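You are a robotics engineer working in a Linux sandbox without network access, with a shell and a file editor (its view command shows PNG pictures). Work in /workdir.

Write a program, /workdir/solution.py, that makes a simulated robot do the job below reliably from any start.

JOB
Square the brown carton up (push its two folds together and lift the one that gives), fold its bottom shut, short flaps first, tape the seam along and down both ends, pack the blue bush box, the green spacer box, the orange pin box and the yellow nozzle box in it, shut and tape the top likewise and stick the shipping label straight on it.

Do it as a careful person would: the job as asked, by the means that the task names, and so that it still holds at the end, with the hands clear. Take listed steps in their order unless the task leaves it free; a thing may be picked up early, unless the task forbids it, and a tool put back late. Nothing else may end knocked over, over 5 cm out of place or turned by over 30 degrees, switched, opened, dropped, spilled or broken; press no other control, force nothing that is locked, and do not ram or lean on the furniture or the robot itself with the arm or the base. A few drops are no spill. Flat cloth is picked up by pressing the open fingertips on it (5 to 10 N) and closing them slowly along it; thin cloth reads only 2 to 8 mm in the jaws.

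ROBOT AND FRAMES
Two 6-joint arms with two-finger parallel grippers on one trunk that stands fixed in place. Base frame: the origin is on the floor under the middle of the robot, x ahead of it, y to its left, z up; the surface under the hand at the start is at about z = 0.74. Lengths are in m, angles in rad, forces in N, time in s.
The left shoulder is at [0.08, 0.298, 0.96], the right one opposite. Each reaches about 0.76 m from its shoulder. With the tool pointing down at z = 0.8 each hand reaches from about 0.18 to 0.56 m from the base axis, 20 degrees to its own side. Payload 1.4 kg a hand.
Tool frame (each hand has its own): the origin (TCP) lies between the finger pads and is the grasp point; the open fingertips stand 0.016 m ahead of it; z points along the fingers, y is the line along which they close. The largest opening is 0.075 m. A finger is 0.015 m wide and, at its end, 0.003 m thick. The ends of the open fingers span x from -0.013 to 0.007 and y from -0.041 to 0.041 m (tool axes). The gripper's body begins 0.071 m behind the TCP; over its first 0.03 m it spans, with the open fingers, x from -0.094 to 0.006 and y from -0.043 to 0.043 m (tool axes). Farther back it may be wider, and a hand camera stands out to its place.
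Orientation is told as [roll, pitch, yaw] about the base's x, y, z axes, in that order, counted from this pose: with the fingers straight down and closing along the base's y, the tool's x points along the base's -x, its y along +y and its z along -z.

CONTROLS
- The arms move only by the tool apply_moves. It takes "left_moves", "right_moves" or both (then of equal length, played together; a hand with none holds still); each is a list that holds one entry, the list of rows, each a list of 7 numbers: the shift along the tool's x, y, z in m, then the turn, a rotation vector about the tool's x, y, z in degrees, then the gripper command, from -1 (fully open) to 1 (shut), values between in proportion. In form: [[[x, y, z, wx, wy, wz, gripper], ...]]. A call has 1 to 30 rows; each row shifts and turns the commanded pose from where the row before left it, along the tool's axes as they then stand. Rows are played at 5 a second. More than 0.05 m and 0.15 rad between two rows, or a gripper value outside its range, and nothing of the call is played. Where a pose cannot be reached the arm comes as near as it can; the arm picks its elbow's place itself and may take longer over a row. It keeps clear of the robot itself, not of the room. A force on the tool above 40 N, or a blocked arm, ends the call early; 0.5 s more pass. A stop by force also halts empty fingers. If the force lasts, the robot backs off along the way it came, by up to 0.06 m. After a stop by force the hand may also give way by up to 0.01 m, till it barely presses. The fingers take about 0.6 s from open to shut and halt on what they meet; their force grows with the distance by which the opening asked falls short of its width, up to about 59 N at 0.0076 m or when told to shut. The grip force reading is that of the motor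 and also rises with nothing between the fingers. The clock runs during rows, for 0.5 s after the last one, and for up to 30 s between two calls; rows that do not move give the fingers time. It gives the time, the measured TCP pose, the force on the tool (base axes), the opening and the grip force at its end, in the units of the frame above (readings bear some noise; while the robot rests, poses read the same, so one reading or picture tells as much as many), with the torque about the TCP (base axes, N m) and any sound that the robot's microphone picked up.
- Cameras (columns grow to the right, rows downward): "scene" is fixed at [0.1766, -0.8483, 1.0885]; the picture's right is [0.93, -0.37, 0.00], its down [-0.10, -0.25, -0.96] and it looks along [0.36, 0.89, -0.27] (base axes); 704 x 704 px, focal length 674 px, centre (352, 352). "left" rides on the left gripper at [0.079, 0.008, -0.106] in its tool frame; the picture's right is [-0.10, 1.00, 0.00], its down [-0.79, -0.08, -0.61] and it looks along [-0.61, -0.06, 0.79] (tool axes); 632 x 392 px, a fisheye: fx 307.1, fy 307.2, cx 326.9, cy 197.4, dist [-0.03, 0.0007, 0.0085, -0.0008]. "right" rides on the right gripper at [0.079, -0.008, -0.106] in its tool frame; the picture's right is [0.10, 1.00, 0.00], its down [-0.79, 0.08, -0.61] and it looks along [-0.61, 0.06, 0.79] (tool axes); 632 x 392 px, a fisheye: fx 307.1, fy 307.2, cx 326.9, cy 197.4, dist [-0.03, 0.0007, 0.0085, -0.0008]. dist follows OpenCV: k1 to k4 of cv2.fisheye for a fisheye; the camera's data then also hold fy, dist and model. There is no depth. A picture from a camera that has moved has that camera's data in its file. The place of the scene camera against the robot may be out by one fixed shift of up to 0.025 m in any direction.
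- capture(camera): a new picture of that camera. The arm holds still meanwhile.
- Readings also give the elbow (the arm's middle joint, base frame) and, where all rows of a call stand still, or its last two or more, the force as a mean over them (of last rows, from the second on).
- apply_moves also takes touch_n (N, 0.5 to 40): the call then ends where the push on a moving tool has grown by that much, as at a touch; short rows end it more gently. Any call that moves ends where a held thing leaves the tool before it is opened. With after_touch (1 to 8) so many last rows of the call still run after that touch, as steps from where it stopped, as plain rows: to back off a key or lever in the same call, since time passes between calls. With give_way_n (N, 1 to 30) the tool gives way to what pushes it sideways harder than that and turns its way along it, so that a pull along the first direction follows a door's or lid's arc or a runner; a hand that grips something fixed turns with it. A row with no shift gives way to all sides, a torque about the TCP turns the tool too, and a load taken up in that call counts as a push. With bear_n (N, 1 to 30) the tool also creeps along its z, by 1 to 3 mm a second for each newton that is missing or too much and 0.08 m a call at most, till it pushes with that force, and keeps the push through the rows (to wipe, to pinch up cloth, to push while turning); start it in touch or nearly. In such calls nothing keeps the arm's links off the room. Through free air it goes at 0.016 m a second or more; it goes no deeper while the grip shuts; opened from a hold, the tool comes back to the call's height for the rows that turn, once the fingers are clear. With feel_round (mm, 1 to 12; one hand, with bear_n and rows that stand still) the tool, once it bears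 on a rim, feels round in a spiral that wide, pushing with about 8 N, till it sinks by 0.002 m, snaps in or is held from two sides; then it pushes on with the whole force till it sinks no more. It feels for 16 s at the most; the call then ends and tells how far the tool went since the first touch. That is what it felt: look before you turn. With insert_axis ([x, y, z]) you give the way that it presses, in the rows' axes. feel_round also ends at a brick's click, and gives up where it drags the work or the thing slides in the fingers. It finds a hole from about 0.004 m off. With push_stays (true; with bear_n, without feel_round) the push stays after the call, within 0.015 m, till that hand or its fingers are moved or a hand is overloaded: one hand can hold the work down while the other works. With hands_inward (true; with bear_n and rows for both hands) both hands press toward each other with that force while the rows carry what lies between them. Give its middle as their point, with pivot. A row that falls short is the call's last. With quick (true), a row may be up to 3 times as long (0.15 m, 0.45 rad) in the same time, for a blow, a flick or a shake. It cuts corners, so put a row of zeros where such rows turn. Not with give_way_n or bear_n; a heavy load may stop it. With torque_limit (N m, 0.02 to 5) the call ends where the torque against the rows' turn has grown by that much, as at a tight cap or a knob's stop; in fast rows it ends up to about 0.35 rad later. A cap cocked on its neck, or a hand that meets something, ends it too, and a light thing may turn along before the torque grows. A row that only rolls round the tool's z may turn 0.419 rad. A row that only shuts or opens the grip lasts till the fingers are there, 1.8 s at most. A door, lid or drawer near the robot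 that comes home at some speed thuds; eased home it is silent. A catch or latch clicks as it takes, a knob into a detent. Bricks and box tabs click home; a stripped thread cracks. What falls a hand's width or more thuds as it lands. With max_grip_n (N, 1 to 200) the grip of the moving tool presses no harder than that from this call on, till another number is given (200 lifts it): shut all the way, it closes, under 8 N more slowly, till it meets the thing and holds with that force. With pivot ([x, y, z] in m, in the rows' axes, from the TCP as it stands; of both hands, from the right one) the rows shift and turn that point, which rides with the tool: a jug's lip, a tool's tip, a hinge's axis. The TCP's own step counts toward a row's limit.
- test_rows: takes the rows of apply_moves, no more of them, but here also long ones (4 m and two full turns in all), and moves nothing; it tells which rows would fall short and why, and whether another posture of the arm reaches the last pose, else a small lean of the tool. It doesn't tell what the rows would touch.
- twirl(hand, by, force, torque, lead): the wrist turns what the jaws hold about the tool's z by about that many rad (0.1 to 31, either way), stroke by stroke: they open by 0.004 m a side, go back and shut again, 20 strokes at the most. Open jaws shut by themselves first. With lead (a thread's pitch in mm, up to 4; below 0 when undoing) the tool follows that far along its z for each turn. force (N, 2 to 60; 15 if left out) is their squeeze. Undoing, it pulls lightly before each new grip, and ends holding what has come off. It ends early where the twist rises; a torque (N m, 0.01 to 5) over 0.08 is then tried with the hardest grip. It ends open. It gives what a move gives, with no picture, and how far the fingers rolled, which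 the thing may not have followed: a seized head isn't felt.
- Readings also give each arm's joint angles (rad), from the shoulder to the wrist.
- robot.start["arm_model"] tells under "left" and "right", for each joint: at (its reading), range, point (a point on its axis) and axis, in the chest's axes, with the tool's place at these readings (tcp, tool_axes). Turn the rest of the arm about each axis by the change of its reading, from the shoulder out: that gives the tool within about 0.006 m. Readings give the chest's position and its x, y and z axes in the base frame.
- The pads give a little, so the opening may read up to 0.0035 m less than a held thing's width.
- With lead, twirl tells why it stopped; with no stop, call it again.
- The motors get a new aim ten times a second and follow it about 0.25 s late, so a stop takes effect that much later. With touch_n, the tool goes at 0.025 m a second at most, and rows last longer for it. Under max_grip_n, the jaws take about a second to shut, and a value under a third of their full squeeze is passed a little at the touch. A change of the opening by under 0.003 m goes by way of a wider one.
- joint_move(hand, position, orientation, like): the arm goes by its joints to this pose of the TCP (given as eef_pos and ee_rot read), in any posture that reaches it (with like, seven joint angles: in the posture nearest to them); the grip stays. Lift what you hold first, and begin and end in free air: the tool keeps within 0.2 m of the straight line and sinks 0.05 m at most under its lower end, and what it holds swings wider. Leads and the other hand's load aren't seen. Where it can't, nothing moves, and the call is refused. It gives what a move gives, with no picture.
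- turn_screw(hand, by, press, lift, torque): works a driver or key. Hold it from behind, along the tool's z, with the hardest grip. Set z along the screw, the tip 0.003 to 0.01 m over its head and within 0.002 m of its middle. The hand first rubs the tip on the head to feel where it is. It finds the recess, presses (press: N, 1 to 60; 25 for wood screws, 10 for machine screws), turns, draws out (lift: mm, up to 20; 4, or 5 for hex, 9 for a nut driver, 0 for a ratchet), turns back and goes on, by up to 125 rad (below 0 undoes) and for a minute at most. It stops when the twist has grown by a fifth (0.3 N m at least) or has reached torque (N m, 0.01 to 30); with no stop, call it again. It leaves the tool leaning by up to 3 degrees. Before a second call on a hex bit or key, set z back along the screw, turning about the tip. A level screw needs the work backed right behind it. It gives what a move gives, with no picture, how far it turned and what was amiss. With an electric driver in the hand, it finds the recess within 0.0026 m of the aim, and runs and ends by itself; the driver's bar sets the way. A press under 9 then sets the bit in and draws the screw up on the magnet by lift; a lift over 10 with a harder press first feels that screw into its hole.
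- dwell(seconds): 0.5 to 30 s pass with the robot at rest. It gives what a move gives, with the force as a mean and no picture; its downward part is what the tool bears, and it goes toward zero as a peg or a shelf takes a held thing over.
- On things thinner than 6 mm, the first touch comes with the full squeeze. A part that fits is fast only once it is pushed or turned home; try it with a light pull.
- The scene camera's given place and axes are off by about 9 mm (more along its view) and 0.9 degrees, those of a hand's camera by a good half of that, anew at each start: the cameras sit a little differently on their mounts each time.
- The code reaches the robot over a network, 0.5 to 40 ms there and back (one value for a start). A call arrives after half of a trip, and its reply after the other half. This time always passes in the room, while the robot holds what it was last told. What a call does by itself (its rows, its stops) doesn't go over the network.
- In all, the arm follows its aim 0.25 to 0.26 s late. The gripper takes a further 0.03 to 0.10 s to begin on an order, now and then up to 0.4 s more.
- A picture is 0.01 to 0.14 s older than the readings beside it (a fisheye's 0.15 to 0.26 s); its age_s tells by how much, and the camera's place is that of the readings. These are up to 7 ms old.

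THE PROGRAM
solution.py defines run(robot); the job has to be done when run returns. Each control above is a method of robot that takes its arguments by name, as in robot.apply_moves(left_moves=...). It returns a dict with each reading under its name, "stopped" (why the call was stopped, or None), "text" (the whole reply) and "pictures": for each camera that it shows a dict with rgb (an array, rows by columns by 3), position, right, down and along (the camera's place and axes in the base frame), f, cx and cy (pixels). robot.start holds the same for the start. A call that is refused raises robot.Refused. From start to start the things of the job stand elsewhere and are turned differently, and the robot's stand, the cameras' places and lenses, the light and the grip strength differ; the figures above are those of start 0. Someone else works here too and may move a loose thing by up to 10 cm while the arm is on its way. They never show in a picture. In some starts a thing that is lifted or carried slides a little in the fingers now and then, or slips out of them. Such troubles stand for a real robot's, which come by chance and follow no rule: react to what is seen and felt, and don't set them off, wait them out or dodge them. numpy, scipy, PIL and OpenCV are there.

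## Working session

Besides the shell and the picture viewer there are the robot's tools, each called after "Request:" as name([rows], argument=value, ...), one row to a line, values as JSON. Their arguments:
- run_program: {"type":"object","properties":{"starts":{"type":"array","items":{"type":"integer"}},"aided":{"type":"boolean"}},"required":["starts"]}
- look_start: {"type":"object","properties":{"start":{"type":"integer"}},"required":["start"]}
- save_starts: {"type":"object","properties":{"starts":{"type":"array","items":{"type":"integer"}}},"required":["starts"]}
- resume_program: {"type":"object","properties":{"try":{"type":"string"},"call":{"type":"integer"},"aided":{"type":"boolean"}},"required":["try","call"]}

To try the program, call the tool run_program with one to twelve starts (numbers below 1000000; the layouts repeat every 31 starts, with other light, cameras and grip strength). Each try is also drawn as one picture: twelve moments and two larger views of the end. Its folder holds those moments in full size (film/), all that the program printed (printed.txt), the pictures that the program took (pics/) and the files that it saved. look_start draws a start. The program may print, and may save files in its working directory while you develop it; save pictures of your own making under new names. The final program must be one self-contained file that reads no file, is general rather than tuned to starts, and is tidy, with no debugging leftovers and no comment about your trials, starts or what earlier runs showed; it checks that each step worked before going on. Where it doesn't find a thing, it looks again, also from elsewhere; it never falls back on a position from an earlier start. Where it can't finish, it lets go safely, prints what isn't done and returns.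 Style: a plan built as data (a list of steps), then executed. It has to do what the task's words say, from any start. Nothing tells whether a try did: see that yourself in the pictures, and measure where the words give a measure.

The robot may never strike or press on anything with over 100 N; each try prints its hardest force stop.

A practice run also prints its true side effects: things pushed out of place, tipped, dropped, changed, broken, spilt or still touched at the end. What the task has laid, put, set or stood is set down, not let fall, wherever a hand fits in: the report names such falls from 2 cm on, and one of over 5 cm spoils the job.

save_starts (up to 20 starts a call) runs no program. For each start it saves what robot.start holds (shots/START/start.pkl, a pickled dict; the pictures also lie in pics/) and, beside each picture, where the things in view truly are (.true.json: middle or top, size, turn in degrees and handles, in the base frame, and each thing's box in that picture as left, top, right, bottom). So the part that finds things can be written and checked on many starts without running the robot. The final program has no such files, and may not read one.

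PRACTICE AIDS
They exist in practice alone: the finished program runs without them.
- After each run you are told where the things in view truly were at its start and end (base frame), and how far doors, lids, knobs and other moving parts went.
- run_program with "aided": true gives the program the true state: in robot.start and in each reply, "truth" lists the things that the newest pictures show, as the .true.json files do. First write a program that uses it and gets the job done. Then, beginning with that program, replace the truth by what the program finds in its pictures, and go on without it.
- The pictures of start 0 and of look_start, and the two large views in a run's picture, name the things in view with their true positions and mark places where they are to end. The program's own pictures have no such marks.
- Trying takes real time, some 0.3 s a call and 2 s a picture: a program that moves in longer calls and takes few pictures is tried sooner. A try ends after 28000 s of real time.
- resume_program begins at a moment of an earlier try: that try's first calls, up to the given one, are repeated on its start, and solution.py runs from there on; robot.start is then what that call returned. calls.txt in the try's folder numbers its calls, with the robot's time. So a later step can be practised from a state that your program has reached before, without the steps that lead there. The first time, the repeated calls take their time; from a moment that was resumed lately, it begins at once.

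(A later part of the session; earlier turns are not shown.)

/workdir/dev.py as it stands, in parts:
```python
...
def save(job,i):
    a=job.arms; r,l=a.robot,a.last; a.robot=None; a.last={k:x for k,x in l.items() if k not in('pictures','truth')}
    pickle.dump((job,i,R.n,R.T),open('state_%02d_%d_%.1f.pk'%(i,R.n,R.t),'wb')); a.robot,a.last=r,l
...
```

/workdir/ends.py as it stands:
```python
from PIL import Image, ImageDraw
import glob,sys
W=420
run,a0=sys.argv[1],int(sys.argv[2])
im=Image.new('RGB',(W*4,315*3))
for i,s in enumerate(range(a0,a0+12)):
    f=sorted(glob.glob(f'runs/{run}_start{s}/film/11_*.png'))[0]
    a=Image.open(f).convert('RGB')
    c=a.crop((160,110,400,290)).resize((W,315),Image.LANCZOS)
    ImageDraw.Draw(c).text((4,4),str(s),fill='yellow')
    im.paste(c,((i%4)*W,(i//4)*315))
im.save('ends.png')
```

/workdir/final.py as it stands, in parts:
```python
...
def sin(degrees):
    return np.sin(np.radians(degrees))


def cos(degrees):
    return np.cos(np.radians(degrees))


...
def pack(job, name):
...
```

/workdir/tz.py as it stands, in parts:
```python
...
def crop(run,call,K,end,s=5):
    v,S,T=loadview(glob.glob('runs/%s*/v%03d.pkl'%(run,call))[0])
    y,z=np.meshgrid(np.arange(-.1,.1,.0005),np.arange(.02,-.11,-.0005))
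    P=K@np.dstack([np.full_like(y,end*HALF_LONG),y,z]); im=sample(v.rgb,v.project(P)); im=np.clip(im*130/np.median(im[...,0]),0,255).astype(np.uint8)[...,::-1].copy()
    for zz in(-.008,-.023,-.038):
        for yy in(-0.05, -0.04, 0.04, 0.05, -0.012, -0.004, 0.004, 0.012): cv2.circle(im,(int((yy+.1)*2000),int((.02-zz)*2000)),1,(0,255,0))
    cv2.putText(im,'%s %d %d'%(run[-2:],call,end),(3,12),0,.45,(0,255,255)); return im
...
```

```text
truly, at the start (base frame, m): brown carton middle [0.457, -0.218, 0.742], turned -89.0 degrees; blue bush box middle [0.305, -0.02, 0.759], turned 168.0 degrees; brown carton inside top [0.413, -0.219, 0.828], turned -89.0 degrees; green spacer box middle [0.352, 0.167, 0.757], turned -174.0 degrees; orange pin box middle [0.481, 0.016, 0.755], turned 68.0 degrees; yellow nozzle box middle [0.494, 0.125, 0.758], turned 55.0 degrees; shipping label middle [0.612, 0.031, 0.815], turned -120.0 degrees; brown carton left bottom flap middle [0.367, -0.185, 0.749], turned to 0.0 degrees (shut 90.0, open 0.0); brown carton front bottom flap middle [0.363, -0.22, 0.742], turned to 0.0 degrees (shut 90.0, open 0.0); brown carton back bottom flap middle [0.367, -0.39, 0.752], turned to 0.0 degrees (shut 90.0, open 0.0); brown carton left wall middle [0.457, -0.183, 0.749], turned to 2.0 degrees (shut 90.0, open 0.0); brown carton right bottom flap middle [0.371, -0.425, 0.745], turned to -0.0 degrees (shut 90.0, open 0.0); brown carton back wall middle [0.46, -0.388, 0.752], turned to 178.0 degrees (shut 90.0, open 0.0); notes bin middle [0.52, 0.265, 0.802], turned -90.0 degrees; brown carton right wall middle [0.461, -0.424, 0.745], turned to 2.0 degrees (shut 90.0, open 0.0); brown carton left top flap middle [0.547, -0.182, 0.749],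 turned to 0.0 degrees (shut 90.0, open 0.0)
truly, at the end (base frame, m): brown carton middle [0.373, -0.193, 0.792], turned 152.0 degrees; shipping label middle [0.393, -0.152, 0.845], turned -119.0 degrees; brown carton front top flap middle [0.393, -0.155, 0.843], turned to 90.2 degrees (shut 90.0, open 0.0); brown carton right top flap middle [0.342, -0.078, 0.836], turned to 94.7 degrees (shut 90.0, open 0.0); brown carton back top flap middle [0.429, -0.076, 0.843], turned to 90.1 degrees (shut 90.0, open 0.0); notes bin middle [0.52, 0.265, 0.802], turned -90.0 degrees; brown carton front bottom flap middle [0.393, -0.155, 0.742], turned to 90.0 degrees (shut 90.0, open 0.0); brown carton right wall middle [0.303, -0.059, 0.792], turned to 88.4 degrees (shut 90.0, open 0.0); brown carton left wall middle [0.519, -0.171, 0.792], turned to 88.4 degrees (shut 90.0, open 0.0); brown carton back bottom flap middle [0.429, -0.076, 0.742], turned to 90.0 degrees (shut 90.0, open 0.0); brown carton back wall middle [0.449, -0.037, 0.792], turned to 91.6 degrees (shut 90.0, open 0.0); red tape gun middle [0.485, -0.58, 0.769], turned 3.0 degrees
truly, parts that move: brown carton left bottom flap turns from 90 (shut) to 0 (open) degrees: 0 at the start, 0 to 162.1 on the way, 89.7 at the end; brown carton front bottom flap turns from 90 (shut) to 0 (open) degrees: 0 at the start, -1.3 to 90.3 on the way, 90 at the end; brown carton back bottom flap turns from 90 (shut) to 0 (open) degrees: 0 at the start, 0 to 90.3 on the way, 90 at the end; brown carton left wall turns from 90 (shut) to 0 (open) degrees: 2 at the start, 2 to 135 on the way, 88.4 at the end; brown carton right bottom flap turns from 90 (shut) to 0 (open) degrees: -0 at the start, -0 to 103.8 on the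 way, 89.7 at the end; brown carton back wall turns from 90 (shut) to 0 (open) degrees: 178 at the start, 45 to 178 on the way, 91.6 at the end; brown carton right wall turns from 90 (shut) to 0 (open) degrees: 2 at the start, 2 to 135 on the way, 88.4 at the end; brown carton left top flap turns from 90 (shut) to 0 (open) degrees: 0 at the start, -6.9 to 101.9 on the way, 89.9 at the end
Done.

start 1028: the program ran to its end; ended at 962 s after 630 calls; force stops 0; side effects: none; picture: runs/119_start1028/film.png
truly, at the start (base frame, m): brown carton middle [0.5, -0.195, 0.742], turned -90.0 degrees; blue bush box middle [0.452, -0.017, 0.759], turned -3.0 degrees; brown carton inside top [0.455, -0.195, 0.828], turned -90.0 degrees; green spacer box middle [0.413, 0.096, 0.757], turned 31.0 degrees; orange pin box middle [0.572, 0.027, 0.755], turned 97.0 degrees; yellow nozzle box middle [0.515, 0.095, 0.758], turned -87.0 degrees; shipping label middle [0.67, 0.055, 0.815], turned -90.0 degrees; brown carton left bottom flap middle [0.41, -0.16, 0.749], turned to 0.0 degrees (shut 90.0, open 0.0); brown carton front bottom flap middle [0.406, -0.195, 0.742], turned to 0.0 degrees (shut 90.0, open 0.0); brown carton left wall middle [0.5, -0.16, 0.749], turned to 2.0 degrees (shut 90.0, open 0.0); brown carton back bottom flap middle [0.406, -0.365, 0.752], turned to 0.0 degrees (shut 90.0, open 0.0); brown carton right bottom flap middle [0.41, -0.4, 0.745], turned to -0.0 degrees (shut 90.0, open 0.0); brown carton back wall middle [0.5, -0.365, 0.752], turned to 178.0 degrees (shut 90.0, open 0.0); brown carton left top flap middle [0.59, -0.16, 0.749], turned to 0.0 degrees (shut 90.0, open 0.0); brown carton front top flap middle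 [0.594, -0.195, 0.742], turned to 0.0 degrees (shut 90.0, open 0.0); brown carton right wall middle [0.5, -0.4, 0.745], turned to 2.0 degrees (shut 90.0, open 0.0)
truly, at the end (base frame, m): brown carton middle [0.385, -0.196, 0.792], turned 154.0 degrees; shipping label middle [0.407, -0.156, 0.845], turned -117.0 degrees; brown carton front top flap middle [0.404, -0.157, 0.843], turned to 90.2 degrees (shut 90.0, open 0.0); brown carton right top flap middle [0.352, -0.082, 0.834], turned to 96.8 degrees (shut 90.0, open 0.0); brown carton left top flap middle [0.493, -0.153, 0.839], turned to 89.9 degrees (shut 90.0, open 0.0); brown carton right wall middle [0.313, -0.063, 0.792], turned to 89.5 degrees (shut 90.0, open 0.0); brown carton back top flap middle [0.441, -0.078, 0.843], turned to 90.1 degrees (shut 90.0, open 0.0); brown carton front bottom flap middle [0.404, -0.157, 0.742], turned to 90.0 degrees (shut 90.0, open 0.0); brown carton left wall middle [0.532, -0.171, 0.792], turned to 89.5 degrees (shut 90.0, open 0.0); notes bin middle [0.57, 0.265, 0.802], turned -90.0 degrees; brown carton back bottom flap middle [0.441, -0.078, 0.742], turned to 90.0 degrees (shut 90.0, open 0.0); brown carton back wall middle [0.46, -0.039, 0.792], turned to 90.5 degrees (shut 90.0, open 0.0)
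truly, parts that move: brown carton left bottom flap turns from 90 (shut) to 0 (open) degrees: 0 at the start, 0 to 159.3 on the way, 89.7 at the end; brown carton front bottom flap turns from 90 (shut) to 0 (open) degrees: 0 at the start, -1.1 to 90.3 on the way, 90 at the end; brown carton left wall turns from 90 (shut) to 0 (open) degrees: 2 at the start, 2 to 135 on the way, 89.5 at the end; brown carton back bottom flap turns from 90 (shut) to 0 (open) degrees: 0 at the start, 0 to 90.3 on the way, 90 at the end; brown carton right bottom flap turns from 90 (shut) to 0 (open) degrees: -0 at the start, -0 to 102.3 on the way, 89.7 at the end; brown carton back wall turns from 90 (shut) to 0 (open) degrees: 178 at the start, 45 to 178 on the way, 90.5 at the end; brown carton left top flap turns from 90 (shut) to 0 (open) degrees: 0 at the start, 0 to 99.1 on the way, 89.9 at the end; brown carton front top flap turns from 90 (shut) to 0 (open) degrees: 0 at the start, -0.5 to 90.3 on the way, 90.2 at the end
Done.

start 1029: the program ran to its end; ended at 1005 s after 654 calls; force stops 1, the hardest at 40 N; side effects: none; picture: runs/119_start1029/film.png
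truly, at the start (base frame, m): brown carton middle [0.362, -0.198, 0.742], turned -80.0 degrees; blue bush box middle [0.356, -0.008, 0.759], turned 14.0 degrees; brown carton inside top [0.319, -0.206, 0.828], turned -80.0 degrees; green spacer box middle [0.387, 0.125, 0.757], turned 90.0 degrees; orange pin box middle [0.429, -0.006, 0.755], turned 5.0 degrees; yellow nozzle box middle [0.496, 0.128, 0.758], turned -3.0 degrees; shipping label middle [0.613, -0.021, 0.815], turned -63.0 degrees; brown carton back wall middle [0.392, -0.365, 0.752], turned to 178.0 degrees (shut 90.0, open 0.0); brown carton left wall middle [0.356, -0.163, 0.749], turned to 2.0 degrees (shut 90.0, open 0.0); brown carton back bottom flap middle [0.3, -0.382, 0.752], turned to 0.0 degrees (shut 90.0, open 0.0); brown carton front bottom flap middle [0.27, -0.214, 0.742], turned to 0.0 degrees (shut 90.0, open 0.0); brown carton left bottom flap middle [0.268, -0.179, 0.749], turned to 0.0 degrees (shut 90.0, open 0.0); brown carton right wall middle [0.399, -0.4, 0.745], turned to 2.0 degrees (shut 90.0, open 0.0); brown carton back top flap middle [0.485, -0.348, 0.752], turned to 0.0 degrees (shut 90.0, open 0.0); brown carton front top flap middle [0.455, -0.181, 0.742], turned to 0.0 degrees (shut 90.0, open 0.0); brown carton left top flap middle [0.445, -0.147, 0.749], turned to 0.0 degrees (shut 90.0, open 0.0)
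truly, at the end (base frame, m): brown carton middle [0.378, -0.215, 0.792], turned 154.0 degrees; shipping label middle [0.384, -0.176, 0.845], turned -116.0 degrees; brown carton front top flap middle [0.397, -0.176, 0.843], turned to 90.2 degrees (shut 90.0, open 0.0); brown carton right top flap middle [0.345, -0.103, 0.833], turned to 98.2 degrees (shut 90.0, open 0.0); brown carton left top flap middle [0.488, -0.171, 0.839], turned to 89.9 degrees (shut 90.0, open 0.0); brown carton back top flap middle [0.436, -0.098, 0.843], turned to 90.1 degrees (shut 90.0, open 0.0); brown carton right wall middle [0.307, -0.084, 0.792], turned to 90.5 degrees (shut 90.0, open 0.0); brown carton front bottom flap middle [0.397, -0.176, 0.742], turned to 90.0 degrees (shut 90.0, open 0.0); notes bin middle [0.52, 0.265, 0.802], turned -90.0 degrees; brown carton left wall middle [0.526, -0.19, 0.792], turned to 90.5 degrees (shut 90.0, open 0.0); brown carton back wall middle [0.455, -0.059, 0.792], turned to 89.5 degrees (shut 90.0, open 0.0); red tape gun middle [0.518, -0.575, 0.769], turned 2.0 degrees
truly, parts that move: brown carton back wall turns from 90 (shut) to 0 (open) degrees: 178 at the start, 45 to 178 on the way, 89.5 at the end; brown carton left wall turns from 90 (shut) to 0 (open) degrees: 2 at the start, 2 to 135 on the way, 90.5 at the end; brown carton back bottom flap turns from 90 (shut) to 0 (open) degrees: 0 at the start, 0 to 90.3 on the way, 90 at the end; brown carton front bottom flap turns from 90 (shut) to 0 (open) degrees: 0 at the start, -3.2 to 90.3 on the way, 90 at the end; brown carton left bottom flap turns from 90 (shut) to 0 (open) degrees: 0 at the start, 0 to 161.9 on the way, 89.7 at the end; brown carton right wall turns from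 90 (shut) to 0 (open) degrees: 2 at the start, 2 to 135 on the way, 90.5 at the end; brown carton back top flap turns from 90 (shut) to 0 (open) degrees: 0 at the start, 0 to 90.3 on the way, 90.1 at the end; brown carton front top flap turns from 90 (shut) to 0 (open) degrees: 0 at the start, -1.5 to 90.3 on the way, 90.2 at the end
Done.

start 1030: the program ran to its end; ended at 981 s after 632 calls; force stops 0; side effects: none; picture: runs/119_start1030/film.png
truly, at the start (base frame, m): blue bush box middle [0.322, -0.009, 0.759], turned -10.0 degrees; brown carton inside top [0.504, -0.165, 0.828], turned -118.0 degrees; green spacer box middle [0.36, 0.123, 0.757], turned -48.0 degrees; orange pin box middle [0.452, -0.003, 0.755], turned 106.0 degrees; yellow nozzle box middle [0.481, 0.092, 0.758], turned 115.0 degrees; shipping label middle [0.642, 0.061, 0.815], turned -103.0 degrees; brown carton back bottom flap middle [0.381, -0.292, 0.752], turned to 0.0 degrees (shut 90.0, open 0.0); brown carton front bottom flap middle [0.461, -0.142, 0.742], turned to 0.0 degrees (shut 90.0, open 0.0); brown carton right bottom flap middle [0.369, -0.325, 0.745], turned to -0.0 degrees (shut 90.0, open 0.0); brown carton left bottom flap middle [0.48, -0.112, 0.749], turned to 0.0 degrees (shut 90.0, open 0.0); brown carton back wall middle [0.464, -0.336, 0.752], turned to 178.0 degrees (shut 90.0, open 0.0); brown carton right wall middle [0.448, -0.367, 0.745], turned to 2.0 degrees (shut 90.0, open 0.0); brown carton left wall middle [0.56, -0.154, 0.749], turned to 2.0 degrees (shut 90.0, open 0.0); notes bin middle [0.52, 0.265, 0.802], turned -90.0 degrees; brown carton back top flap middle [0.548, -0.379, 0.752], turned to 0.0 degrees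 (shut 90.0, open 0.0); brown carton front top flap middle [0.627, -0.229, 0.742], turned to 0.0 degrees (shut 90.0, open 0.0)
truly, at the end (base frame, m): brown carton middle [0.377, -0.213, 0.792], turned 157.0 degrees; shipping label middle [0.399, -0.177, 0.845], turned -114.0 degrees; brown carton front top flap middle [0.394, -0.173, 0.843], turned to 90.1 degrees (shut 90.0, open 0.0); brown carton right top flap middle [0.339, -0.102, 0.833], turned to 98.7 degrees (shut 90.0, open 0.0); brown carton left top flap middle [0.484, -0.164, 0.839], turned to 89.9 degrees (shut 90.0, open 0.0); brown carton back top flap middle [0.429, -0.093, 0.843], turned to 90.1 degrees (shut 90.0, open 0.0); brown carton right wall middle [0.3, -0.085, 0.792], turned to 89.9 degrees (shut 90.0, open 0.0); notes bin middle [0.52, 0.265, 0.802], turned -90.0 degrees; brown carton left wall middle [0.523, -0.182, 0.792], turned to 89.9 degrees (shut 90.0, open 0.0); brown carton back wall middle [0.446, -0.054, 0.792], turned to 90.1 degrees (shut 90.0, open 0.0)
truly, parts that move: brown carton back bottom flap turns from 90 (shut) to 0 (open) degrees: 0 at the start, -2.5 to 90.3 on the way, 90 at the end; brown carton front bottom flap turns from 90 (shut) to 0 (open) degrees: 0 at the start, -1.9 to 90.3 on the way, 90 at the end; brown carton right bottom flap turns from 90 (shut) to 0 (open) degrees: -0 at the start, -0 to 102.2 on the way, 89.7 at the end; brown carton left bottom flap turns from 90 (shut) to 0 (open) degrees: 0 at the start, 0 to 165.8 on the way, 89.7 at the end; brown carton back wall turns from 90 (shut) to 0 (open) degrees: 178 at the start, 45 to 178 on the way, 90.1 at the end; brown carton right wall turns from 90 (shut) to 0 (open) degrees: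 2 at the start, 2 to 135 on the way, 89.9 at the end; brown carton left wall turns from 90 (shut) to 0 (open) degrees: 2 at the start, 2 to 135 on the way, 89.9 at the end; brown carton back top flap turns from 90 (shut) to 0 (open) degrees: 0 at the start, -0.3 to 90.3 on the way, 90.1 at the end
Done.

start 1031: the program ran to its end; ended at 901 s after 580 calls; force stops 0; side effects: none; picture: runs/119_start1031/film.png
truly, at the start (base frame, m): brown carton middle [0.429, -0.156, 0.742], turned -88.0 degrees; blue bush box middle [0.325, 0.036, 0.759], turned 89.0 degrees; brown carton inside top [0.385, -0.158, 0.828], turned -88.0 degrees; green spacer box middle [0.316, 0.168, 0.757], turned -171.0 degrees; orange pin box middle [0.476, 0.079, 0.755], turned 73.0 degrees; yellow nozzle box middle [0.469, 0.175, 0.758], turned 50.0 degrees; shipping label middle [0.618, 0.064, 0.815], turned -71.0 degrees; brown carton front bottom flap middle [0.336, -0.16, 0.742], turned to 0.0 degrees (shut 90.0, open 0.0); brown carton left bottom flap middle [0.338, -0.125, 0.749], turned to 0.0 degrees (shut 90.0, open 0.0); brown carton back bottom flap middle [0.342, -0.33, 0.752], turned to 0.0 degrees (shut 90.0, open 0.0); brown carton left wall middle [0.428, -0.121, 0.749], turned to 2.0 degrees (shut 90.0, open 0.0); brown carton back wall middle [0.436, -0.326, 0.752], turned to 178.0 degrees (shut 90.0, open 0.0); brown carton right bottom flap middle [0.347, -0.365, 0.745], turned to -0.0 degrees (shut 90.0, open 0.0); brown carton right wall middle [0.437, -0.361, 0.745], turned to 2.0 degrees (shut 90.0, open 0.0); brown carton left top flap middle [0.518, -0.118, 0.749], turned to 0.0 degrees (shut 90.0, open 0.0); brown carton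 front top flap middle [0.523, -0.152, 0.742], turned to 0.0 degrees (shut 90.0, open 0.0)
truly, at the end (base frame, m): brown carton middle [0.378, -0.2, 0.792], turned 155.0 degrees; shipping label middle [0.397, -0.157, 0.845], turned -116.0 degrees; brown carton front top flap middle [0.397, -0.161, 0.843], turned to 90.2 degrees (shut 90.0, open 0.0); brown carton right top flap middle [0.343, -0.085, 0.834], turned to 96.3 degrees (shut 90.0, open 0.0); brown carton left top flap middle [0.484, -0.155, 0.839], turned to 89.9 degrees (shut 90.0, open 0.0); brown carton back top flap middle [0.43, -0.08, 0.843], turned to 90.1 degrees (shut 90.0, open 0.0); brown carton right wall middle [0.304, -0.068, 0.792], turned to 88.3 degrees (shut 90.0, open 0.0); brown carton front bottom flap middle [0.397, -0.161, 0.742], turned to 90.0 degrees (shut 90.0, open 0.0); notes bin middle [0.52, 0.315, 0.802], turned -90.0 degrees; brown carton left wall middle [0.524, -0.173, 0.792], turned to 88.3 degrees (shut 90.0, open 0.0); red tape gun middle [0.472, -0.546, 0.769], turned 32.0 degrees; brown carton back wall middle [0.449, -0.041, 0.792], turned to 91.7 degrees (shut 90.0, open 0.0)
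truly, parts that move: brown carton front bottom flap turns from 90 (shut) to 0 (open) degrees: 0 at the start, -2.4 to 90.3 on the way, 90 at the end; brown carton left bottom flap turns from 90 (shut) to 0 (open) degrees: 0 at the start, 0 to 161.3 on the way, 89.7 at the end; brown carton back bottom flap turns from 90 (shut) to 0 (open) degrees: 0 at the start, -0.1 to 90.3 on the way, 90 at the end; brown carton left wall turns from 90 (shut) to 0 (open) degrees: 2 at the start, 2 to 135 on the way, 88.3 at the end; brown carton back wall turns from 90 (shut) to 0 (open) degrees: 178 at the start, 45 to 178 on the way, 91.7 at the end; brown carton right bottom flap turns from 90 (shut) to 0 (open) degrees: -0 at the start, -0 to 101.1 on the way, 89.7 at the end; brown carton right wall turns from 90 (shut) to 0 (open) degrees: 2 at the start, 2 to 135 on the way, 88.3 at the end; brown carton left top flap turns from 90 (shut) to 0 (open) degrees: 0 at the start, 0 to 100.6 on the way, 89.9 at the end
Done.

start 1032: the program ran to its end; ended at 972 s after 617 calls; force stops 0; side effects: none; picture: runs/119_start1032/film.png
truly, at the start (base frame, m): brown carton middle [0.451, -0.119, 0.742], turned -81.0 degrees; blue bush box middle [0.311, 0.112, 0.759], turned -116.0 degrees; brown carton inside top [0.406, -0.126, 0.828], turned -81.0 degrees; green spacer box middle [0.394, 0.206, 0.757], turned -64.0 degrees; orange pin box middle [0.43, 0.096, 0.755], turned 122.0 degrees; yellow nozzle box middle [0.319, 0.304, 0.758], turned 18.0 degrees; shipping label middle [0.656, 0.079, 0.815], turned -89.0 degrees; brown carton left bottom flap middle [0.356, -0.099, 0.749], turned to 0.0 degrees (shut 90.0, open 0.0); brown carton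 front bottom flap middle [0.358, -0.134, 0.742], turned to 0.0 degrees (shut 90.0, open 0.0); brown carton left wall middle [0.445, -0.085, 0.749], turned to 2.0 degrees (shut 90.0, open 0.0); brown carton back bottom flap middle [0.384, -0.302, 0.752], turned to 0.0 degrees (shut 90.0, open 0.0); brown carton right bottom flap middle [0.393, -0.336, 0.745], turned to -0.0 degrees (shut 90.0, open 0.0); brown carton back wall middle [0.477, -0.287, 0.752], turned to 178.0 degrees (shut 90.0, open 0.0); brown carton left top flap middle [0.534, -0.071, 0.749], turned to 0.0 degrees (shut 90.0, open 0.0); brown carton right wall middle [0.482, -0.322, 0.745], turned to 2.0 degrees (shut 90.0, open 0.0); brown carton front top flap middle [0.543, -0.105, 0.742], turned to 0.0 degrees (shut 90.0, open 0.0)
truly, at the end (base frame, m): brown carton middle [0.374, -0.205, 0.792], turned 154.0 degrees; shipping label middle [0.392, -0.163, 0.845], turned -117.0 degrees; brown carton front top flap middle [0.392, -0.166, 0.843], turned to 90.2 degrees (shut 90.0, open 0.0); brown carton right top flap middle [0.34, -0.092, 0.834], turned to 96.2 degrees (shut 90.0, open 0.0); brown carton left top flap middle [0.482, -0.16, 0.839], turned to 89.9 degrees (shut 90.0, open 0.0); brown carton back top flap middle [0.429, -0.087, 0.843], turned to 90.1 degrees (shut 90.0, open 0.0); brown carton front bottom flap middle [0.392, -0.166, 0.742], turned to 90.0 degrees (shut 90.0, open 0.0); brown carton right wall middle [0.301, -0.073, 0.792], turned to 89.7 degrees (shut 90.0, open 0.0); notes bin middle [0.52, 0.365, 0.802], turned -90.0 degrees; brown carton left wall middle [0.521, -0.179, 0.792], turned to 89.7 degrees (shut 90.0, open 0.0); red tape gun middle [0.478, -0.492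, 0.769], turned 3.0 degrees; brown carton back wall middle [0.448, -0.048, 0.792], turned to 90.3 degrees (shut 90.0, open 0.0)
truly, parts that move: brown carton left bottom flap turns from 90 (shut) to 0 (open) degrees: 0 at the start, 0 to 162.4 on the way, 89.7 at the end; brown carton front bottom flap turns from 90 (shut) to 0 (open) degrees: 0 at the start, -1.9 to 90.3 on the way, 90 at the end; brown carton left wall turns from 90 (shut) to 0 (open) degrees: 2 at the start, 2 to 135 on the way, 89.7 at the end; brown carton back bottom flap turns from 90 (shut) to 0 (open) degrees: 0 at the start, -1.7 to 90.3 on the way, 90 at the end; brown carton right bottom flap turns from 90 (shut) to 0 (open) degrees: -0 at the start, -0 to 100.5 on the way, 89.7 at the end; brown carton back wall turns from 90 (shut) to 0 (open) degrees: 178 at the start, 45 to 178 on the way, 90.3 at the end; brown carton left top flap turns from 90 (shut) to 0 (open) degrees: 0 at the start, 0 to 98.7 on the way, 89.9 at the end; brown carton right wall turns from 90 (shut) to 0 (open) degrees: 2 at the start, 2 to 135 on the way, 89.7 at the end
Done.

start 1033: the program ran to its end; ended at 1035 s after 637 calls; force stops 1, the hardest at 40 N; side effects: none; picture: runs/119_start1033/film.png
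truly, at the start (base frame, m): brown carton middle [0.4, -0.195, 0.742], turned -90.0 degrees; blue bush box middle [0.363, -0.038, 0.759], turned 90.0 degrees; brown carton inside top [0.355, -0.195, 0.828], turned -90.0 degrees; green spacer box middle [0.291, 0.179, 0.757], turned 19.0 degrees; orange pin box middle [0.564, -0.088, 0.755], turned -2.0 degrees; yellow nozzle box middle [0.474, 0.124, 0.758], turned -47.0 degrees; shipping label middle [0.57, 0.055, 0.815], turned -90.0 degrees; brown carton back bottom flap middle [0.306, -0.365, 0.752], turned to 0.0 degrees (shut 90.0, open 0.0); brown carton front bottom flap middle [0.306, -0.195, 0.742], turned to 0.0 degrees (shut 90.0, open 0.0); brown carton left bottom flap middle [0.31, -0.16, 0.749], turned to 0.0 degrees (shut 90.0, open 0.0); brown carton back wall middle [0.4, -0.365, 0.752], turned to 178.0 degrees (shut 90.0, open 0.0); brown carton left wall middle [0.4, -0.16, 0.749], turned to 2.0 degrees (shut 90.0, open 0.0); brown carton right bottom flap middle [0.31, -0.4, 0.745], turned to -0.0 degrees (shut 90.0, open 0.0); brown carton right wall middle [0.4, -0.4, 0.745], turned to 2.0 degrees (shut 90.0, open 0.0); notes bin middle [0.47, 0.265, 0.802], turned -90.0 degrees; brown carton back top flap middle [0.494, -0.365, 0.752], turned to 0.0 degrees (shut 90.0, open 0.0)
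truly, at the end (base frame, m): brown carton middle [0.372, -0.213, 0.792], turned 153.0 degrees; shipping label middle [0.391, -0.168, 0.845], turned -118.0 degrees; brown carton front top flap middle [0.391, -0.174, 0.843], turned to 90.2 degrees (shut 90.0, open 0.0); brown carton right top flap middle [0.339, -0.098, 0.833], turned to 98.8 degrees (shut 90.0, open 0.0); brown carton left top flap middle [0.479, -0.17, 0.839], turned to 89.9 degrees (shut 90.0, open 0.0); notes bin middle [0.47, 0.265, 0.802], turned -90.0 degrees; brown carton back top flap middle [0.427, -0.094, 0.843], turned to 90.1 degrees (shut 90.0, open 0.0); brown carton right wall middle [0.3, -0.08, 0.792], turned to 88.5 degrees (shut 90.0, open 0.0); brown carton front bottom flap middle [0.391, -0.174, 0.742], turned to 90.0 degrees (shut 90.0, open 0.0); brown carton left wall middle [0.518, -0.189, 0.792], turned to 88.5 degrees (shut 90.0, open 0.0); brown carton back wall middle [0.446, -0.056, 0.792], turned to 91.5 degrees (shut 90.0, open 0.0); red tape gun middle [0.425, -0.606, 0.769], turned 9.0 degrees
truly, parts that move: brown carton back bottom flap turns from 90 (shut) to 0 (open) degrees: 0 at the start, -2.1 to 90.3 on the way, 90 at the end; brown carton front bottom flap turns from 90 (shut) to 0 (open) degrees: 0 at the start, -2 to 90.3 on the way, 90 at the end; brown carton left bottom flap turns from 90 (shut) to 0 (open) degrees: 0 at the start, 0 to 161.6 on the way, 89.7 at the end; brown carton back wall turns from 90 (shut) to 0 (open) degrees: 178 at the start, 45 to 178 on the way, 91.5 at the end; brown carton left wall turns from 90 (shut) to 0 (open) degrees: 2 at the start, 2 to 135 on the way, 88.5 at the end; brown carton right bottom flap turns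 from 90 (shut) to 0 (open) degrees: -0 at the start, -0 to 98.4 on the way, 89.7 at the end; brown carton right wall turns from 90 (shut) to 0 (open) degrees: 2 at the start, 2 to 135 on the way, 88.5 at the end; brown carton back top flap turns from 90 (shut) to 0 (open) degrees: 0 at the start, -1.1 to 90.3 on the way, 90.1 at the end
Done.

start 1034: the program ran to its end; ended at 922 s after 599 calls; force stops 0; side effects: none; picture: runs/119_start1034/film.png
truly, at the start (base frame, m): blue bush box middle [0.406, 0.167, 0.759], turned 127.0 degrees; brown carton inside top [0.451, -0.026, 0.828], turned -100.0 degrees; green spacer box middle [0.306, 0.165, 0.757], turned -178.0 degrees; orange pin box middle [0.338, 0.334, 0.755], turned -15.0 degrees; yellow nozzle box middle [0.496, 0.272, 0.758], turned 167.0 degrees; shipping label middle [0.611, 0.216, 0.815], turned -95.0 degrees; brown carton front bottom flap middle [0.403, -0.017, 0.742], turned to 0.0 degrees (shut 90.0, open 0.0); brown carton left bottom flap middle [0.412, 0.017, 0.749], turned to 0.0 degrees (shut 90.0, open 0.0); brown carton back bottom flap middle [0.374, -0.185, 0.752], turned to 0.0 degrees (shut 90.0, open 0.0); brown carton right bottom flap middle [0.372, -0.22, 0.745], turned to -0.0 degrees (shut 90.0, open 0.0); brown carton left wall middle [0.501, 0.002, 0.749], turned to 2.0 degrees (shut 90.0, open 0.0); brown carton back wall middle [0.467, -0.201, 0.752], turned to 178.0 degrees (shut 90.0, open 0.0); notes bin middle [0.52, 0.415, 0.802], turned -90.0 degrees; brown carton right wall middle [0.461, -0.235, 0.745], turned to 2.0 degrees (shut 90.0, open 0.0); label feeder middle [0.637, 0.214, 0.777], turned -95.0 degrees; brown carton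 left top flap middle [0.59, -0.013, 0.749], turned to 0.0 degrees (shut 90.0, open 0.0)
truly, at the end (base frame, m): brown carton middle [0.377, -0.204, 0.792], turned 154.0 degrees; shipping label middle [0.398, -0.162, 0.845], turned -117.0 degrees; brown carton front top flap middle [0.396, -0.165, 0.843], turned to 90.2 degrees (shut 90.0, open 0.0); brown carton right top flap middle [0.343, -0.09, 0.833], turned to 97.6 degrees (shut 90.0, open 0.0); brown carton left top flap middle [0.484, -0.16, 0.839], turned to 89.9 degrees (shut 90.0, open 0.0); brown carton back top flap middle [0.432, -0.085, 0.843], turned to 90.1 degrees (shut 90.0, open 0.0); brown carton right wall middle [0.304, -0.072, 0.792], turned to 89.2 degrees (shut 90.0, open 0.0); brown carton front bottom flap middle [0.395, -0.165, 0.742], turned to 90.0 degrees (shut 90.0, open 0.0); notes bin middle [0.52, 0.415, 0.802], turned -90.0 degrees; brown carton left wall middle [0.523, -0.178, 0.792], turned to 89.2 degrees (shut 90.0, open 0.0); red tape gun middle [0.475, -0.5, 0.769], turned 4.0 degrees; small parcel tape roll middle [0.4, -0.66, 0.764], turned -90.0 degrees
truly, parts that move: brown carton front bottom flap turns from 90 (shut) to 0 (open) degrees: 0 at the start, -1.3 to 90.3 on the way, 90 at the end; brown carton left bottom flap turns from 90 (shut) to 0 (open) degrees: 0 at the start, 0 to 163.4 on the way, 89.7 at the end; brown carton back bottom flap turns from 90 (shut) to 0 (open) degrees: 0 at the start, -0.1 to 90.3 on the way, 90 at the end; brown carton right bottom flap turns from 90 (shut) to 0 (open) degrees: -0 at the start, -0 to 100.4 on the way, 89.7 at the end; brown carton left wall turns from 90 (shut) to 0 (open) degrees: 2 at the start, 2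 to 135 on the way, 89.2 at the end; brown carton back wall turns from 90 (shut) to 0 (open) degrees: 178 at the start, 45 to 178 on the way, 90.8 at the end; brown carton right wall turns from 90 (shut) to 0 (open) degrees: 2 at the start, 2 to 135 on the way, 89.2 at the end; brown carton left top flap turns from 90 (shut) to 0 (open) degrees: 0 at the start, 0 to 101.4 on the way, 89.9 at the end
Done.

start 1035: the program ran to its end; ended at 992 s after 636 calls; force stops 0; side effects: none; picture: runs/119_start1035/film.png
truly, at the start (base frame, m): brown carton middle [0.45, -0.145, 0.742], turned -90.0 degrees; blue bush box middle [0.344, 0.029, 0.759], turned -22.0 degrees; brown carton inside top [0.405, -0.145, 0.828], turned -90.0 degrees; green spacer box middle [0.315, 0.199, 0.757], turned 44.0 degrees; orange pin box middle [0.526, 0.034, 0.755], turned -170.0 degrees; yellow nozzle box middle [0.462, 0.121, 0.758], turned -87.0 degrees; shipping label middle [0.62, 0.105, 0.815], turned -90.0 degrees; brown carton front bottom flap middle [0.356, -0.145, 0.742], turned to 0.0 degrees (shut 90.0, open 0.0); brown carton left bottom flap middle [0.36, -0.11, 0.749], turned to 0.0 degrees (shut 90.0, open 0.0); brown carton back bottom flap middle [0.356, -0.315, 0.752], turned to 0.0 degrees (shut 90.0, open 0.0); brown carton left wall middle [0.45, -0.11, 0.749], turned to 2.0 degrees (shut 90.0, open 0.0); brown carton right bottom flap middle [0.36, -0.35, 0.745], turned to -0.0 degrees (shut 90.0, open 0.0); brown carton back wall middle [0.45, -0.315, 0.752], turned to 178.0 degrees (shut 90.0, open 0.0); brown carton right wall middle [0.45, -0.35, 0.745], turned to 2.0 degrees (shut 90.0, open 0.0); brown carton left top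 flap middle [0.54, -0.11, 0.749], turned to 0.0 degrees (shut 90.0, open 0.0); brown carton front top flap middle [0.544, -0.145, 0.742], turned to 0.0 degrees (shut 90.0, open 0.0)
truly, at the end (base frame, m): brown carton middle [0.376, -0.214, 0.792], turned 156.0 degrees; shipping label middle [0.392, -0.176, 0.845], turned -115.0 degrees; brown carton front top flap middle [0.394, -0.174, 0.843], turned to 90.2 degrees (shut 90.0, open 0.0); brown carton right top flap middle [0.338, -0.101, 0.832], turned to 99.3 degrees (shut 90.0, open 0.0); brown carton left top flap middle [0.481, -0.166, 0.839], turned to 89.9 degrees (shut 90.0, open 0.0); brown carton back top flap middle [0.426, -0.093, 0.843], turned to 90.1 degrees (shut 90.0, open 0.0); brown carton right wall middle [0.298, -0.085, 0.792], turned to 88.9 degrees (shut 90.0, open 0.0); brown carton front bottom flap middle [0.394, -0.174, 0.742], turned to 90.0 degrees (shut 90.0, open 0.0); notes bin middle [0.52, 0.315, 0.802], turned -90.0 degrees; brown carton left wall middle [0.521, -0.183, 0.792], turned to 88.9 degrees (shut 90.0, open 0.0); brown carton back bottom flap middle [0.426, -0.093, 0.742], turned to 90.0 degrees (shut 90.0, open 0.0); brown carton back wall middle [0.443, -0.054, 0.792], turned to 91.1 degrees (shut 90.0, open 0.0); red tape gun middle [0.477, -0.56, 0.769], turned 10.0 degrees
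truly, parts that move: brown carton front bottom flap turns from 90 (shut) to 0 (open) degrees: 0 at the start, -1.7 to 90.3 on the way, 90 at the end; brown carton left bottom flap turns from 90 (shut) to 0 (open) degrees: 0 at the start, 0 to 164.8 on the way, 89.7 at the end; brown carton back bottom flap turns from 90 (shut) to 0 (open) degrees: 0 at the start, -0.5 to 90.3 on the way, 90 at the end; brown carton left wall turns from 90 (shut) to 0 (open) degrees: 2 at the start, 2 to 135 on the way, 88.9 at the end; brown carton right bottom flap turns from 90 (shut) to 0 (open) degrees: -0 at the start, -0 to 99.9 on the way, 89.7 at the end; brown carton back wall turns from 90 (shut) to 0 (open) degrees: 178 at the start, 45 to 178 on the way, 91.1 at the end; brown carton right wall turns from 90 (shut) to 0 (open) degrees: 2 at the start, 2 to 135 on the way, 88.9 at the end; brown carton left top flap turns from 90 (shut) to 0 (open) degrees: 0 at the start, 0 to 98.3 on the way, 89.9 at the end
Done.
```

```bash
cd /workdir && python3 ends.py 119 1024; python3 - <<'E'
import numpy as np
D={1024:(.385,-.205,154,.408,-.161,-117),1025:(.375,-.197,152,.396,-.153,-118),1026:(.378,-.197,151,.399,-.155,-122),1027:(.373,-.193,152,.393,-.152,-119),1028:(.385,-.196,154,.407,-.156,-117),1029:(.378,-.215,154,.384,-.176,-116),1030:(.377,-.213,157,.399,-.177,-114),1031:(.378,-.2,155,.397,-.157,-116),1032:(.374,-.205,154,.392,-.163,-117),1033:(.372,-.213,153,.391,-.168,-118),1034:(.377,-.204,154,.398,-.162,-117),1035:(.376,-.214,156,.392,-.176,-115)}
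for s,(x,y,a,u,v,b) in D.items():
    r=np.radians(a-90); print(s,'from wall mm',round(1000*((u-x)*np.cos(r)+(v-y)*np.sin(r))),'skew',b-(a-270))
E
cat runs/119_start1024/pics/000_left.json | head -30; ls runs/119_start1024/pics | grep png | tr '\n' ' ' | sed 's/.png//g'
```

```text
1024 from wall mm 50 skew -1
1025 from wall mm 49 skew 0
1026 from wall mm 47 skew -3
1027 from wall mm 46 skew -1
1028 from wall mm 46 skew -1
1029 from wall mm 38 skew 0
1030 from wall mm 42 skew -1
1031 from wall mm 47 skew -1
1032 from wall mm 46 skew -1
1033 from wall mm 49 skew -1
1034 from wall mm 47 skew -1
1035 from wall mm 41 skew -1
{"position": [0.1674, 0.4871, 1.0647], "right": [0.0937, 0.9956, 0.0077], "down": [0.7905, -0.0791, 0.6074], "along": [0.6053, -0.0508, -0.7945], "f": 307.1, "cx": 326.9, "cy": 197.4, "fy": 307.2, "dist": [-0.03, 0.0007, 0.0085, -0.0008], "model": "fisheye", "age_s": 0.19}000_left 000_right 000_scene 002_left 003_right 006_left 007_right 009_left 010_right 013_left 014_right 016_left 017_right 020_left 021_right 023_scene 027_left 041_left 042_right 043_scene 045_left 046_right 047_scene 051_left 052_right 053_scene 058_left 059_right 060_scene 063_left 064_right 065_scene 081_left 082_right 083_scene 084_left 085_right 086_scene 093_left 094_right 095_scene 105_left 106_right 107_scene 110_left 111_right 112_scene 115_left 116_right 117_scene 120_left 121_right 122_scene 125_left 126_right 127_scene 130_left 131_right 132_scene 149_left 150_right 151_scene 174_left 175_right 176_scene 185_left 186_right 187_scene 208_left 209_right 210_scene 225_left 226_right 227_scene 229_right 237_right 241_right 249_left 250_scene 263_left 264_scene 318_left 319_right 320_scene 321_left 322_right 323_scene 327_left 328_right 329_scene 337_left 338_right 339_scene 340_left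 341_right 342_scene 346_left 347_right 348_scene 355_left 356_right 357_scene 360_left 361_right 362_scene 365_left 366_right 367_scene 370_left 376_left 377_right 378_scene 384_left 388_left 396_left 397_right 398_scene 405_left 408_left 414_left 415_right 416_scene 422_left 425_left 431_left 432_right 433_scene 440_left 443_left 444_right 445_scene 461_left 462_right 463_scene 485_left 486_right 487_scene 495_left 496_right 497_scene 517_left 518_right 519_scene 533_left 534_right 535_scene 537_right 544_left 545_scene 558_left 559_scene 611_left 612_right 613_scene 615_right 623_right 625_left 628_left 632_left 635_right 636_scene 650_right 651_scene 
```

View /workdir/ends.png

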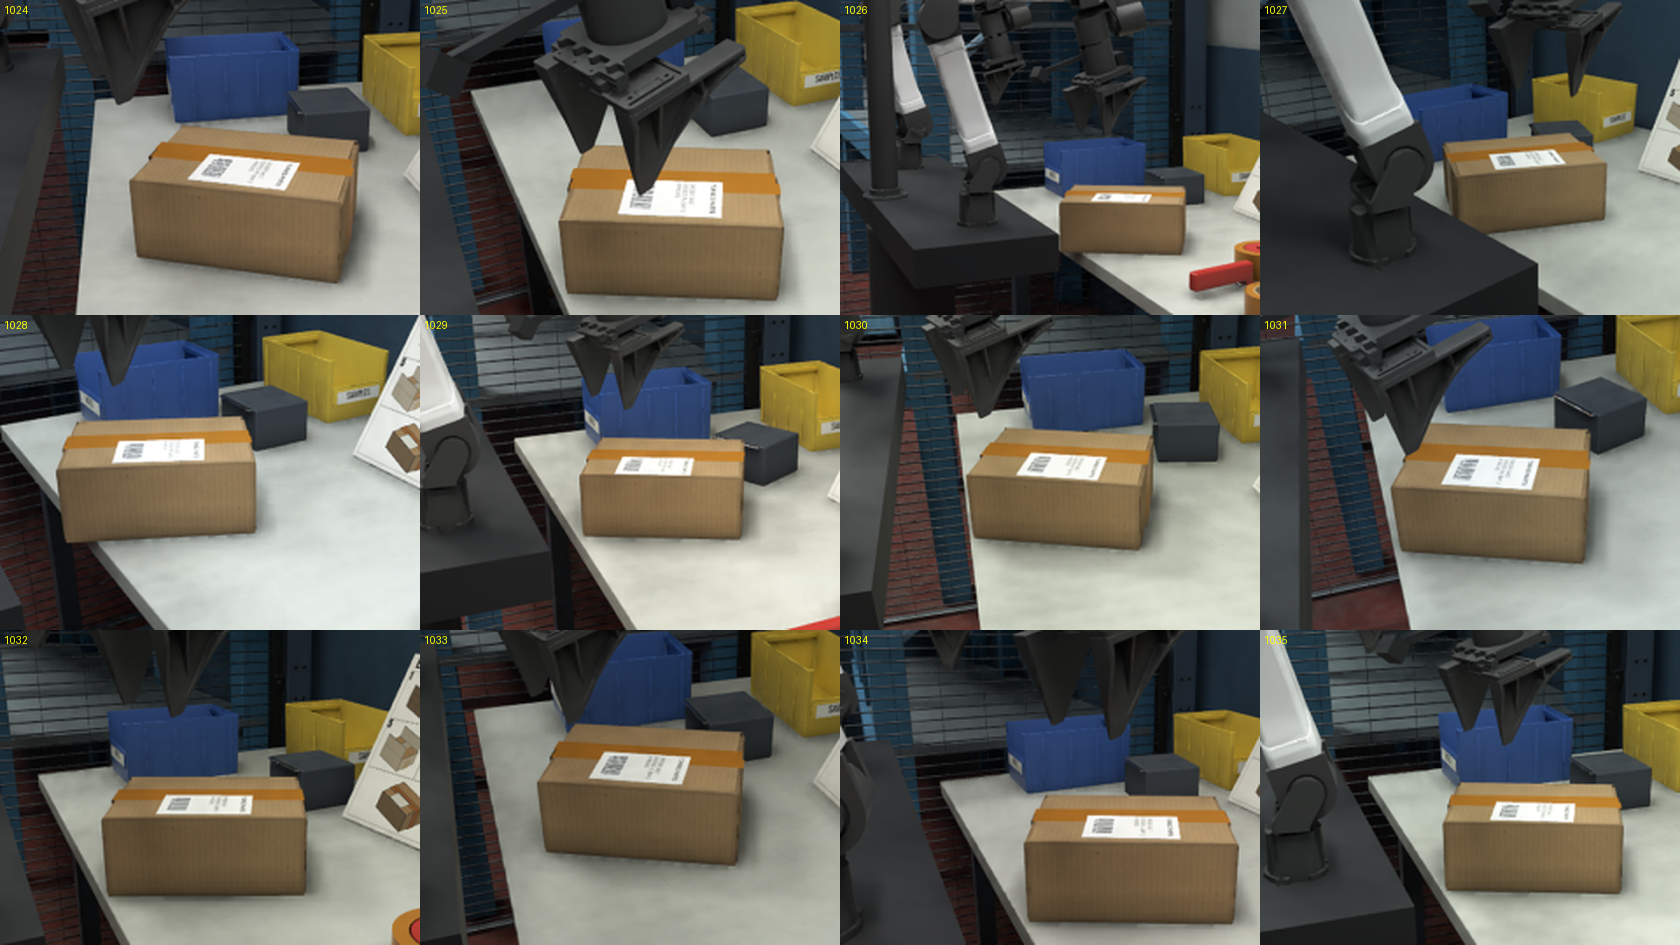

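```bash
cd /workdir && cat > chk.py <<'E'
import glob,sys,os
from PIL import Image, ImageDraw
run,a0=sys.argv[1],int(sys.argv[2])
tape=[];pack=[]
for s in range(a0,a0+12):
    d=f'runs/{run}_start{s}/pics/'
    P=sorted((int(os.path.basename(f)[:-4].split('_')[0]),os.path.basename(f)[:-4].split('_')[1]) for f in glob.glob(d+'*.png'))
    ix=[i for i in range(1,len(P)) if P[i][0]-P[i-1][0]>35]
    f=lambda i:d+'%03d_%s.png'%P[i]
    seq=''.join((' ' if i and P[i][0]-P[i-1][0]>1 else '')+P[i][1][0] for i in range(len(P))).replace('lrs','T')
    print(s,[P[i][0] for i in ix],seq[23:])
    tape.append([(s,f(i+k)) for i in (ix[0],ix[-1]) for k in (0,1)])
    singles=[i for i in range(ix[0],ix[-1]) if P[i][1]=='left' and P[i+1][1]=='left']
    pack.append((s,f(singles[-1])))
def sheet(items,cols,box,w,name):
    h=int(w*(box[3]-box[1])/(box[2]-box[0])); im=Image.new('RGB',(w*cols,h*(-(-len(items)//cols))))
    for i,(s,f) in enumerate(items):
        c=Image.open(f).convert('RGB').crop(box).rotate(180).resize((w,h),Image.LANCZOS); ImageDraw.Draw(c).text((3,3),f'{s} {os.path.basename(f)[:-4]}',fill='yellow'); im.paste(c,((i%cols)*w,(i//cols)*h))
    im.save(name)
sheet(sum(tape,[]),8,(170,0,490,250),240,'m1.png'); sheet(pack,4,(60,0,572,330),460,'m2.png')
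E
python3 chk.py 119 1024
```

```text
1024 [318, 611]  T T T T T TT T T T T T T T T T T T T r r r ls ls TT T TT T T T T l T l l T l l T l l T l T T T T T T r ls ls T r r l l l rs rs
1025 [331, 623]  l T T T T T TT T T T T T T T T T T T T r r r ls ls TT T TT T T T T l T l l T l l T l l T l T T T T T T r ls ls T r r l l l rs rs
1026 [295, 617]  T T T T TT T T T T T T T T T T r r r ls ls TT T TT T T T T l l l l l T l l T l l l T l l T l T T T T T T r ls ls T r r l l l rs rs
1027 [323, 620]  l T T T TT T T T T T T T T T T T T r r r ls ls TT T TT T T T T l l l T l l T l l T l l T l T T T T T T r ls ls T r r l l l rs rs
1028 [326, 617]  l T T T TT T T lr s T T T T T T T T T r r r ls ls TT T TT T T T T l T l l T l l T l l T l T T T T T T r ls ls T r r l l l l rs rs
1029 [350, 641]  l l T T T lr s T T T TT T T T T T lr s T T T T r r r ls ls TT T TT T T T T l T l l T l l T l l T l T T T T T T r ls ls T r r l l l l rs rs
1030 [329, 622]  l l l l T T T TT T T T T T T T T T T r r r ls ls TT T TT T T T T l T l l T l l T l l T l T T T T T T r ls ls T r r l l l rs rs
1031 [298, 579]  l T T T TT T T T T T T T T T T r ls ls TT T TT T T l T l l T l l T l l T l T T T T T T r ls ls T l l l rs rs
1032 [316, 608]  l l l T T T TT T T T T T T T T T T r r r ls ls TT T TT T T T T l T l l T l l T l l T l T T T T T T r ls ls T r r l l l rs rs
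1033 [319, 624]  l T T T T T TT T T T T T T T T T T r ls ls TT T TT T T T T l T l l T l l T l l T l T T T T T T r r r ls ls T r r l l l rs rs
1034 [294, 589]  T T TT T T T T T T T T T T r r r ls ls TT T TT T T T T l T l l T l l T l l T l T T T T T T r ls ls T r r l l l rs rs
1035 [314, 624]  l l l T T T TT T T T T T T T T T T r r r ls ls TT T TT T T T T l T l l l l l l T l l T l l T l T T T T T T r ls ls T r r l l l rs rs
```

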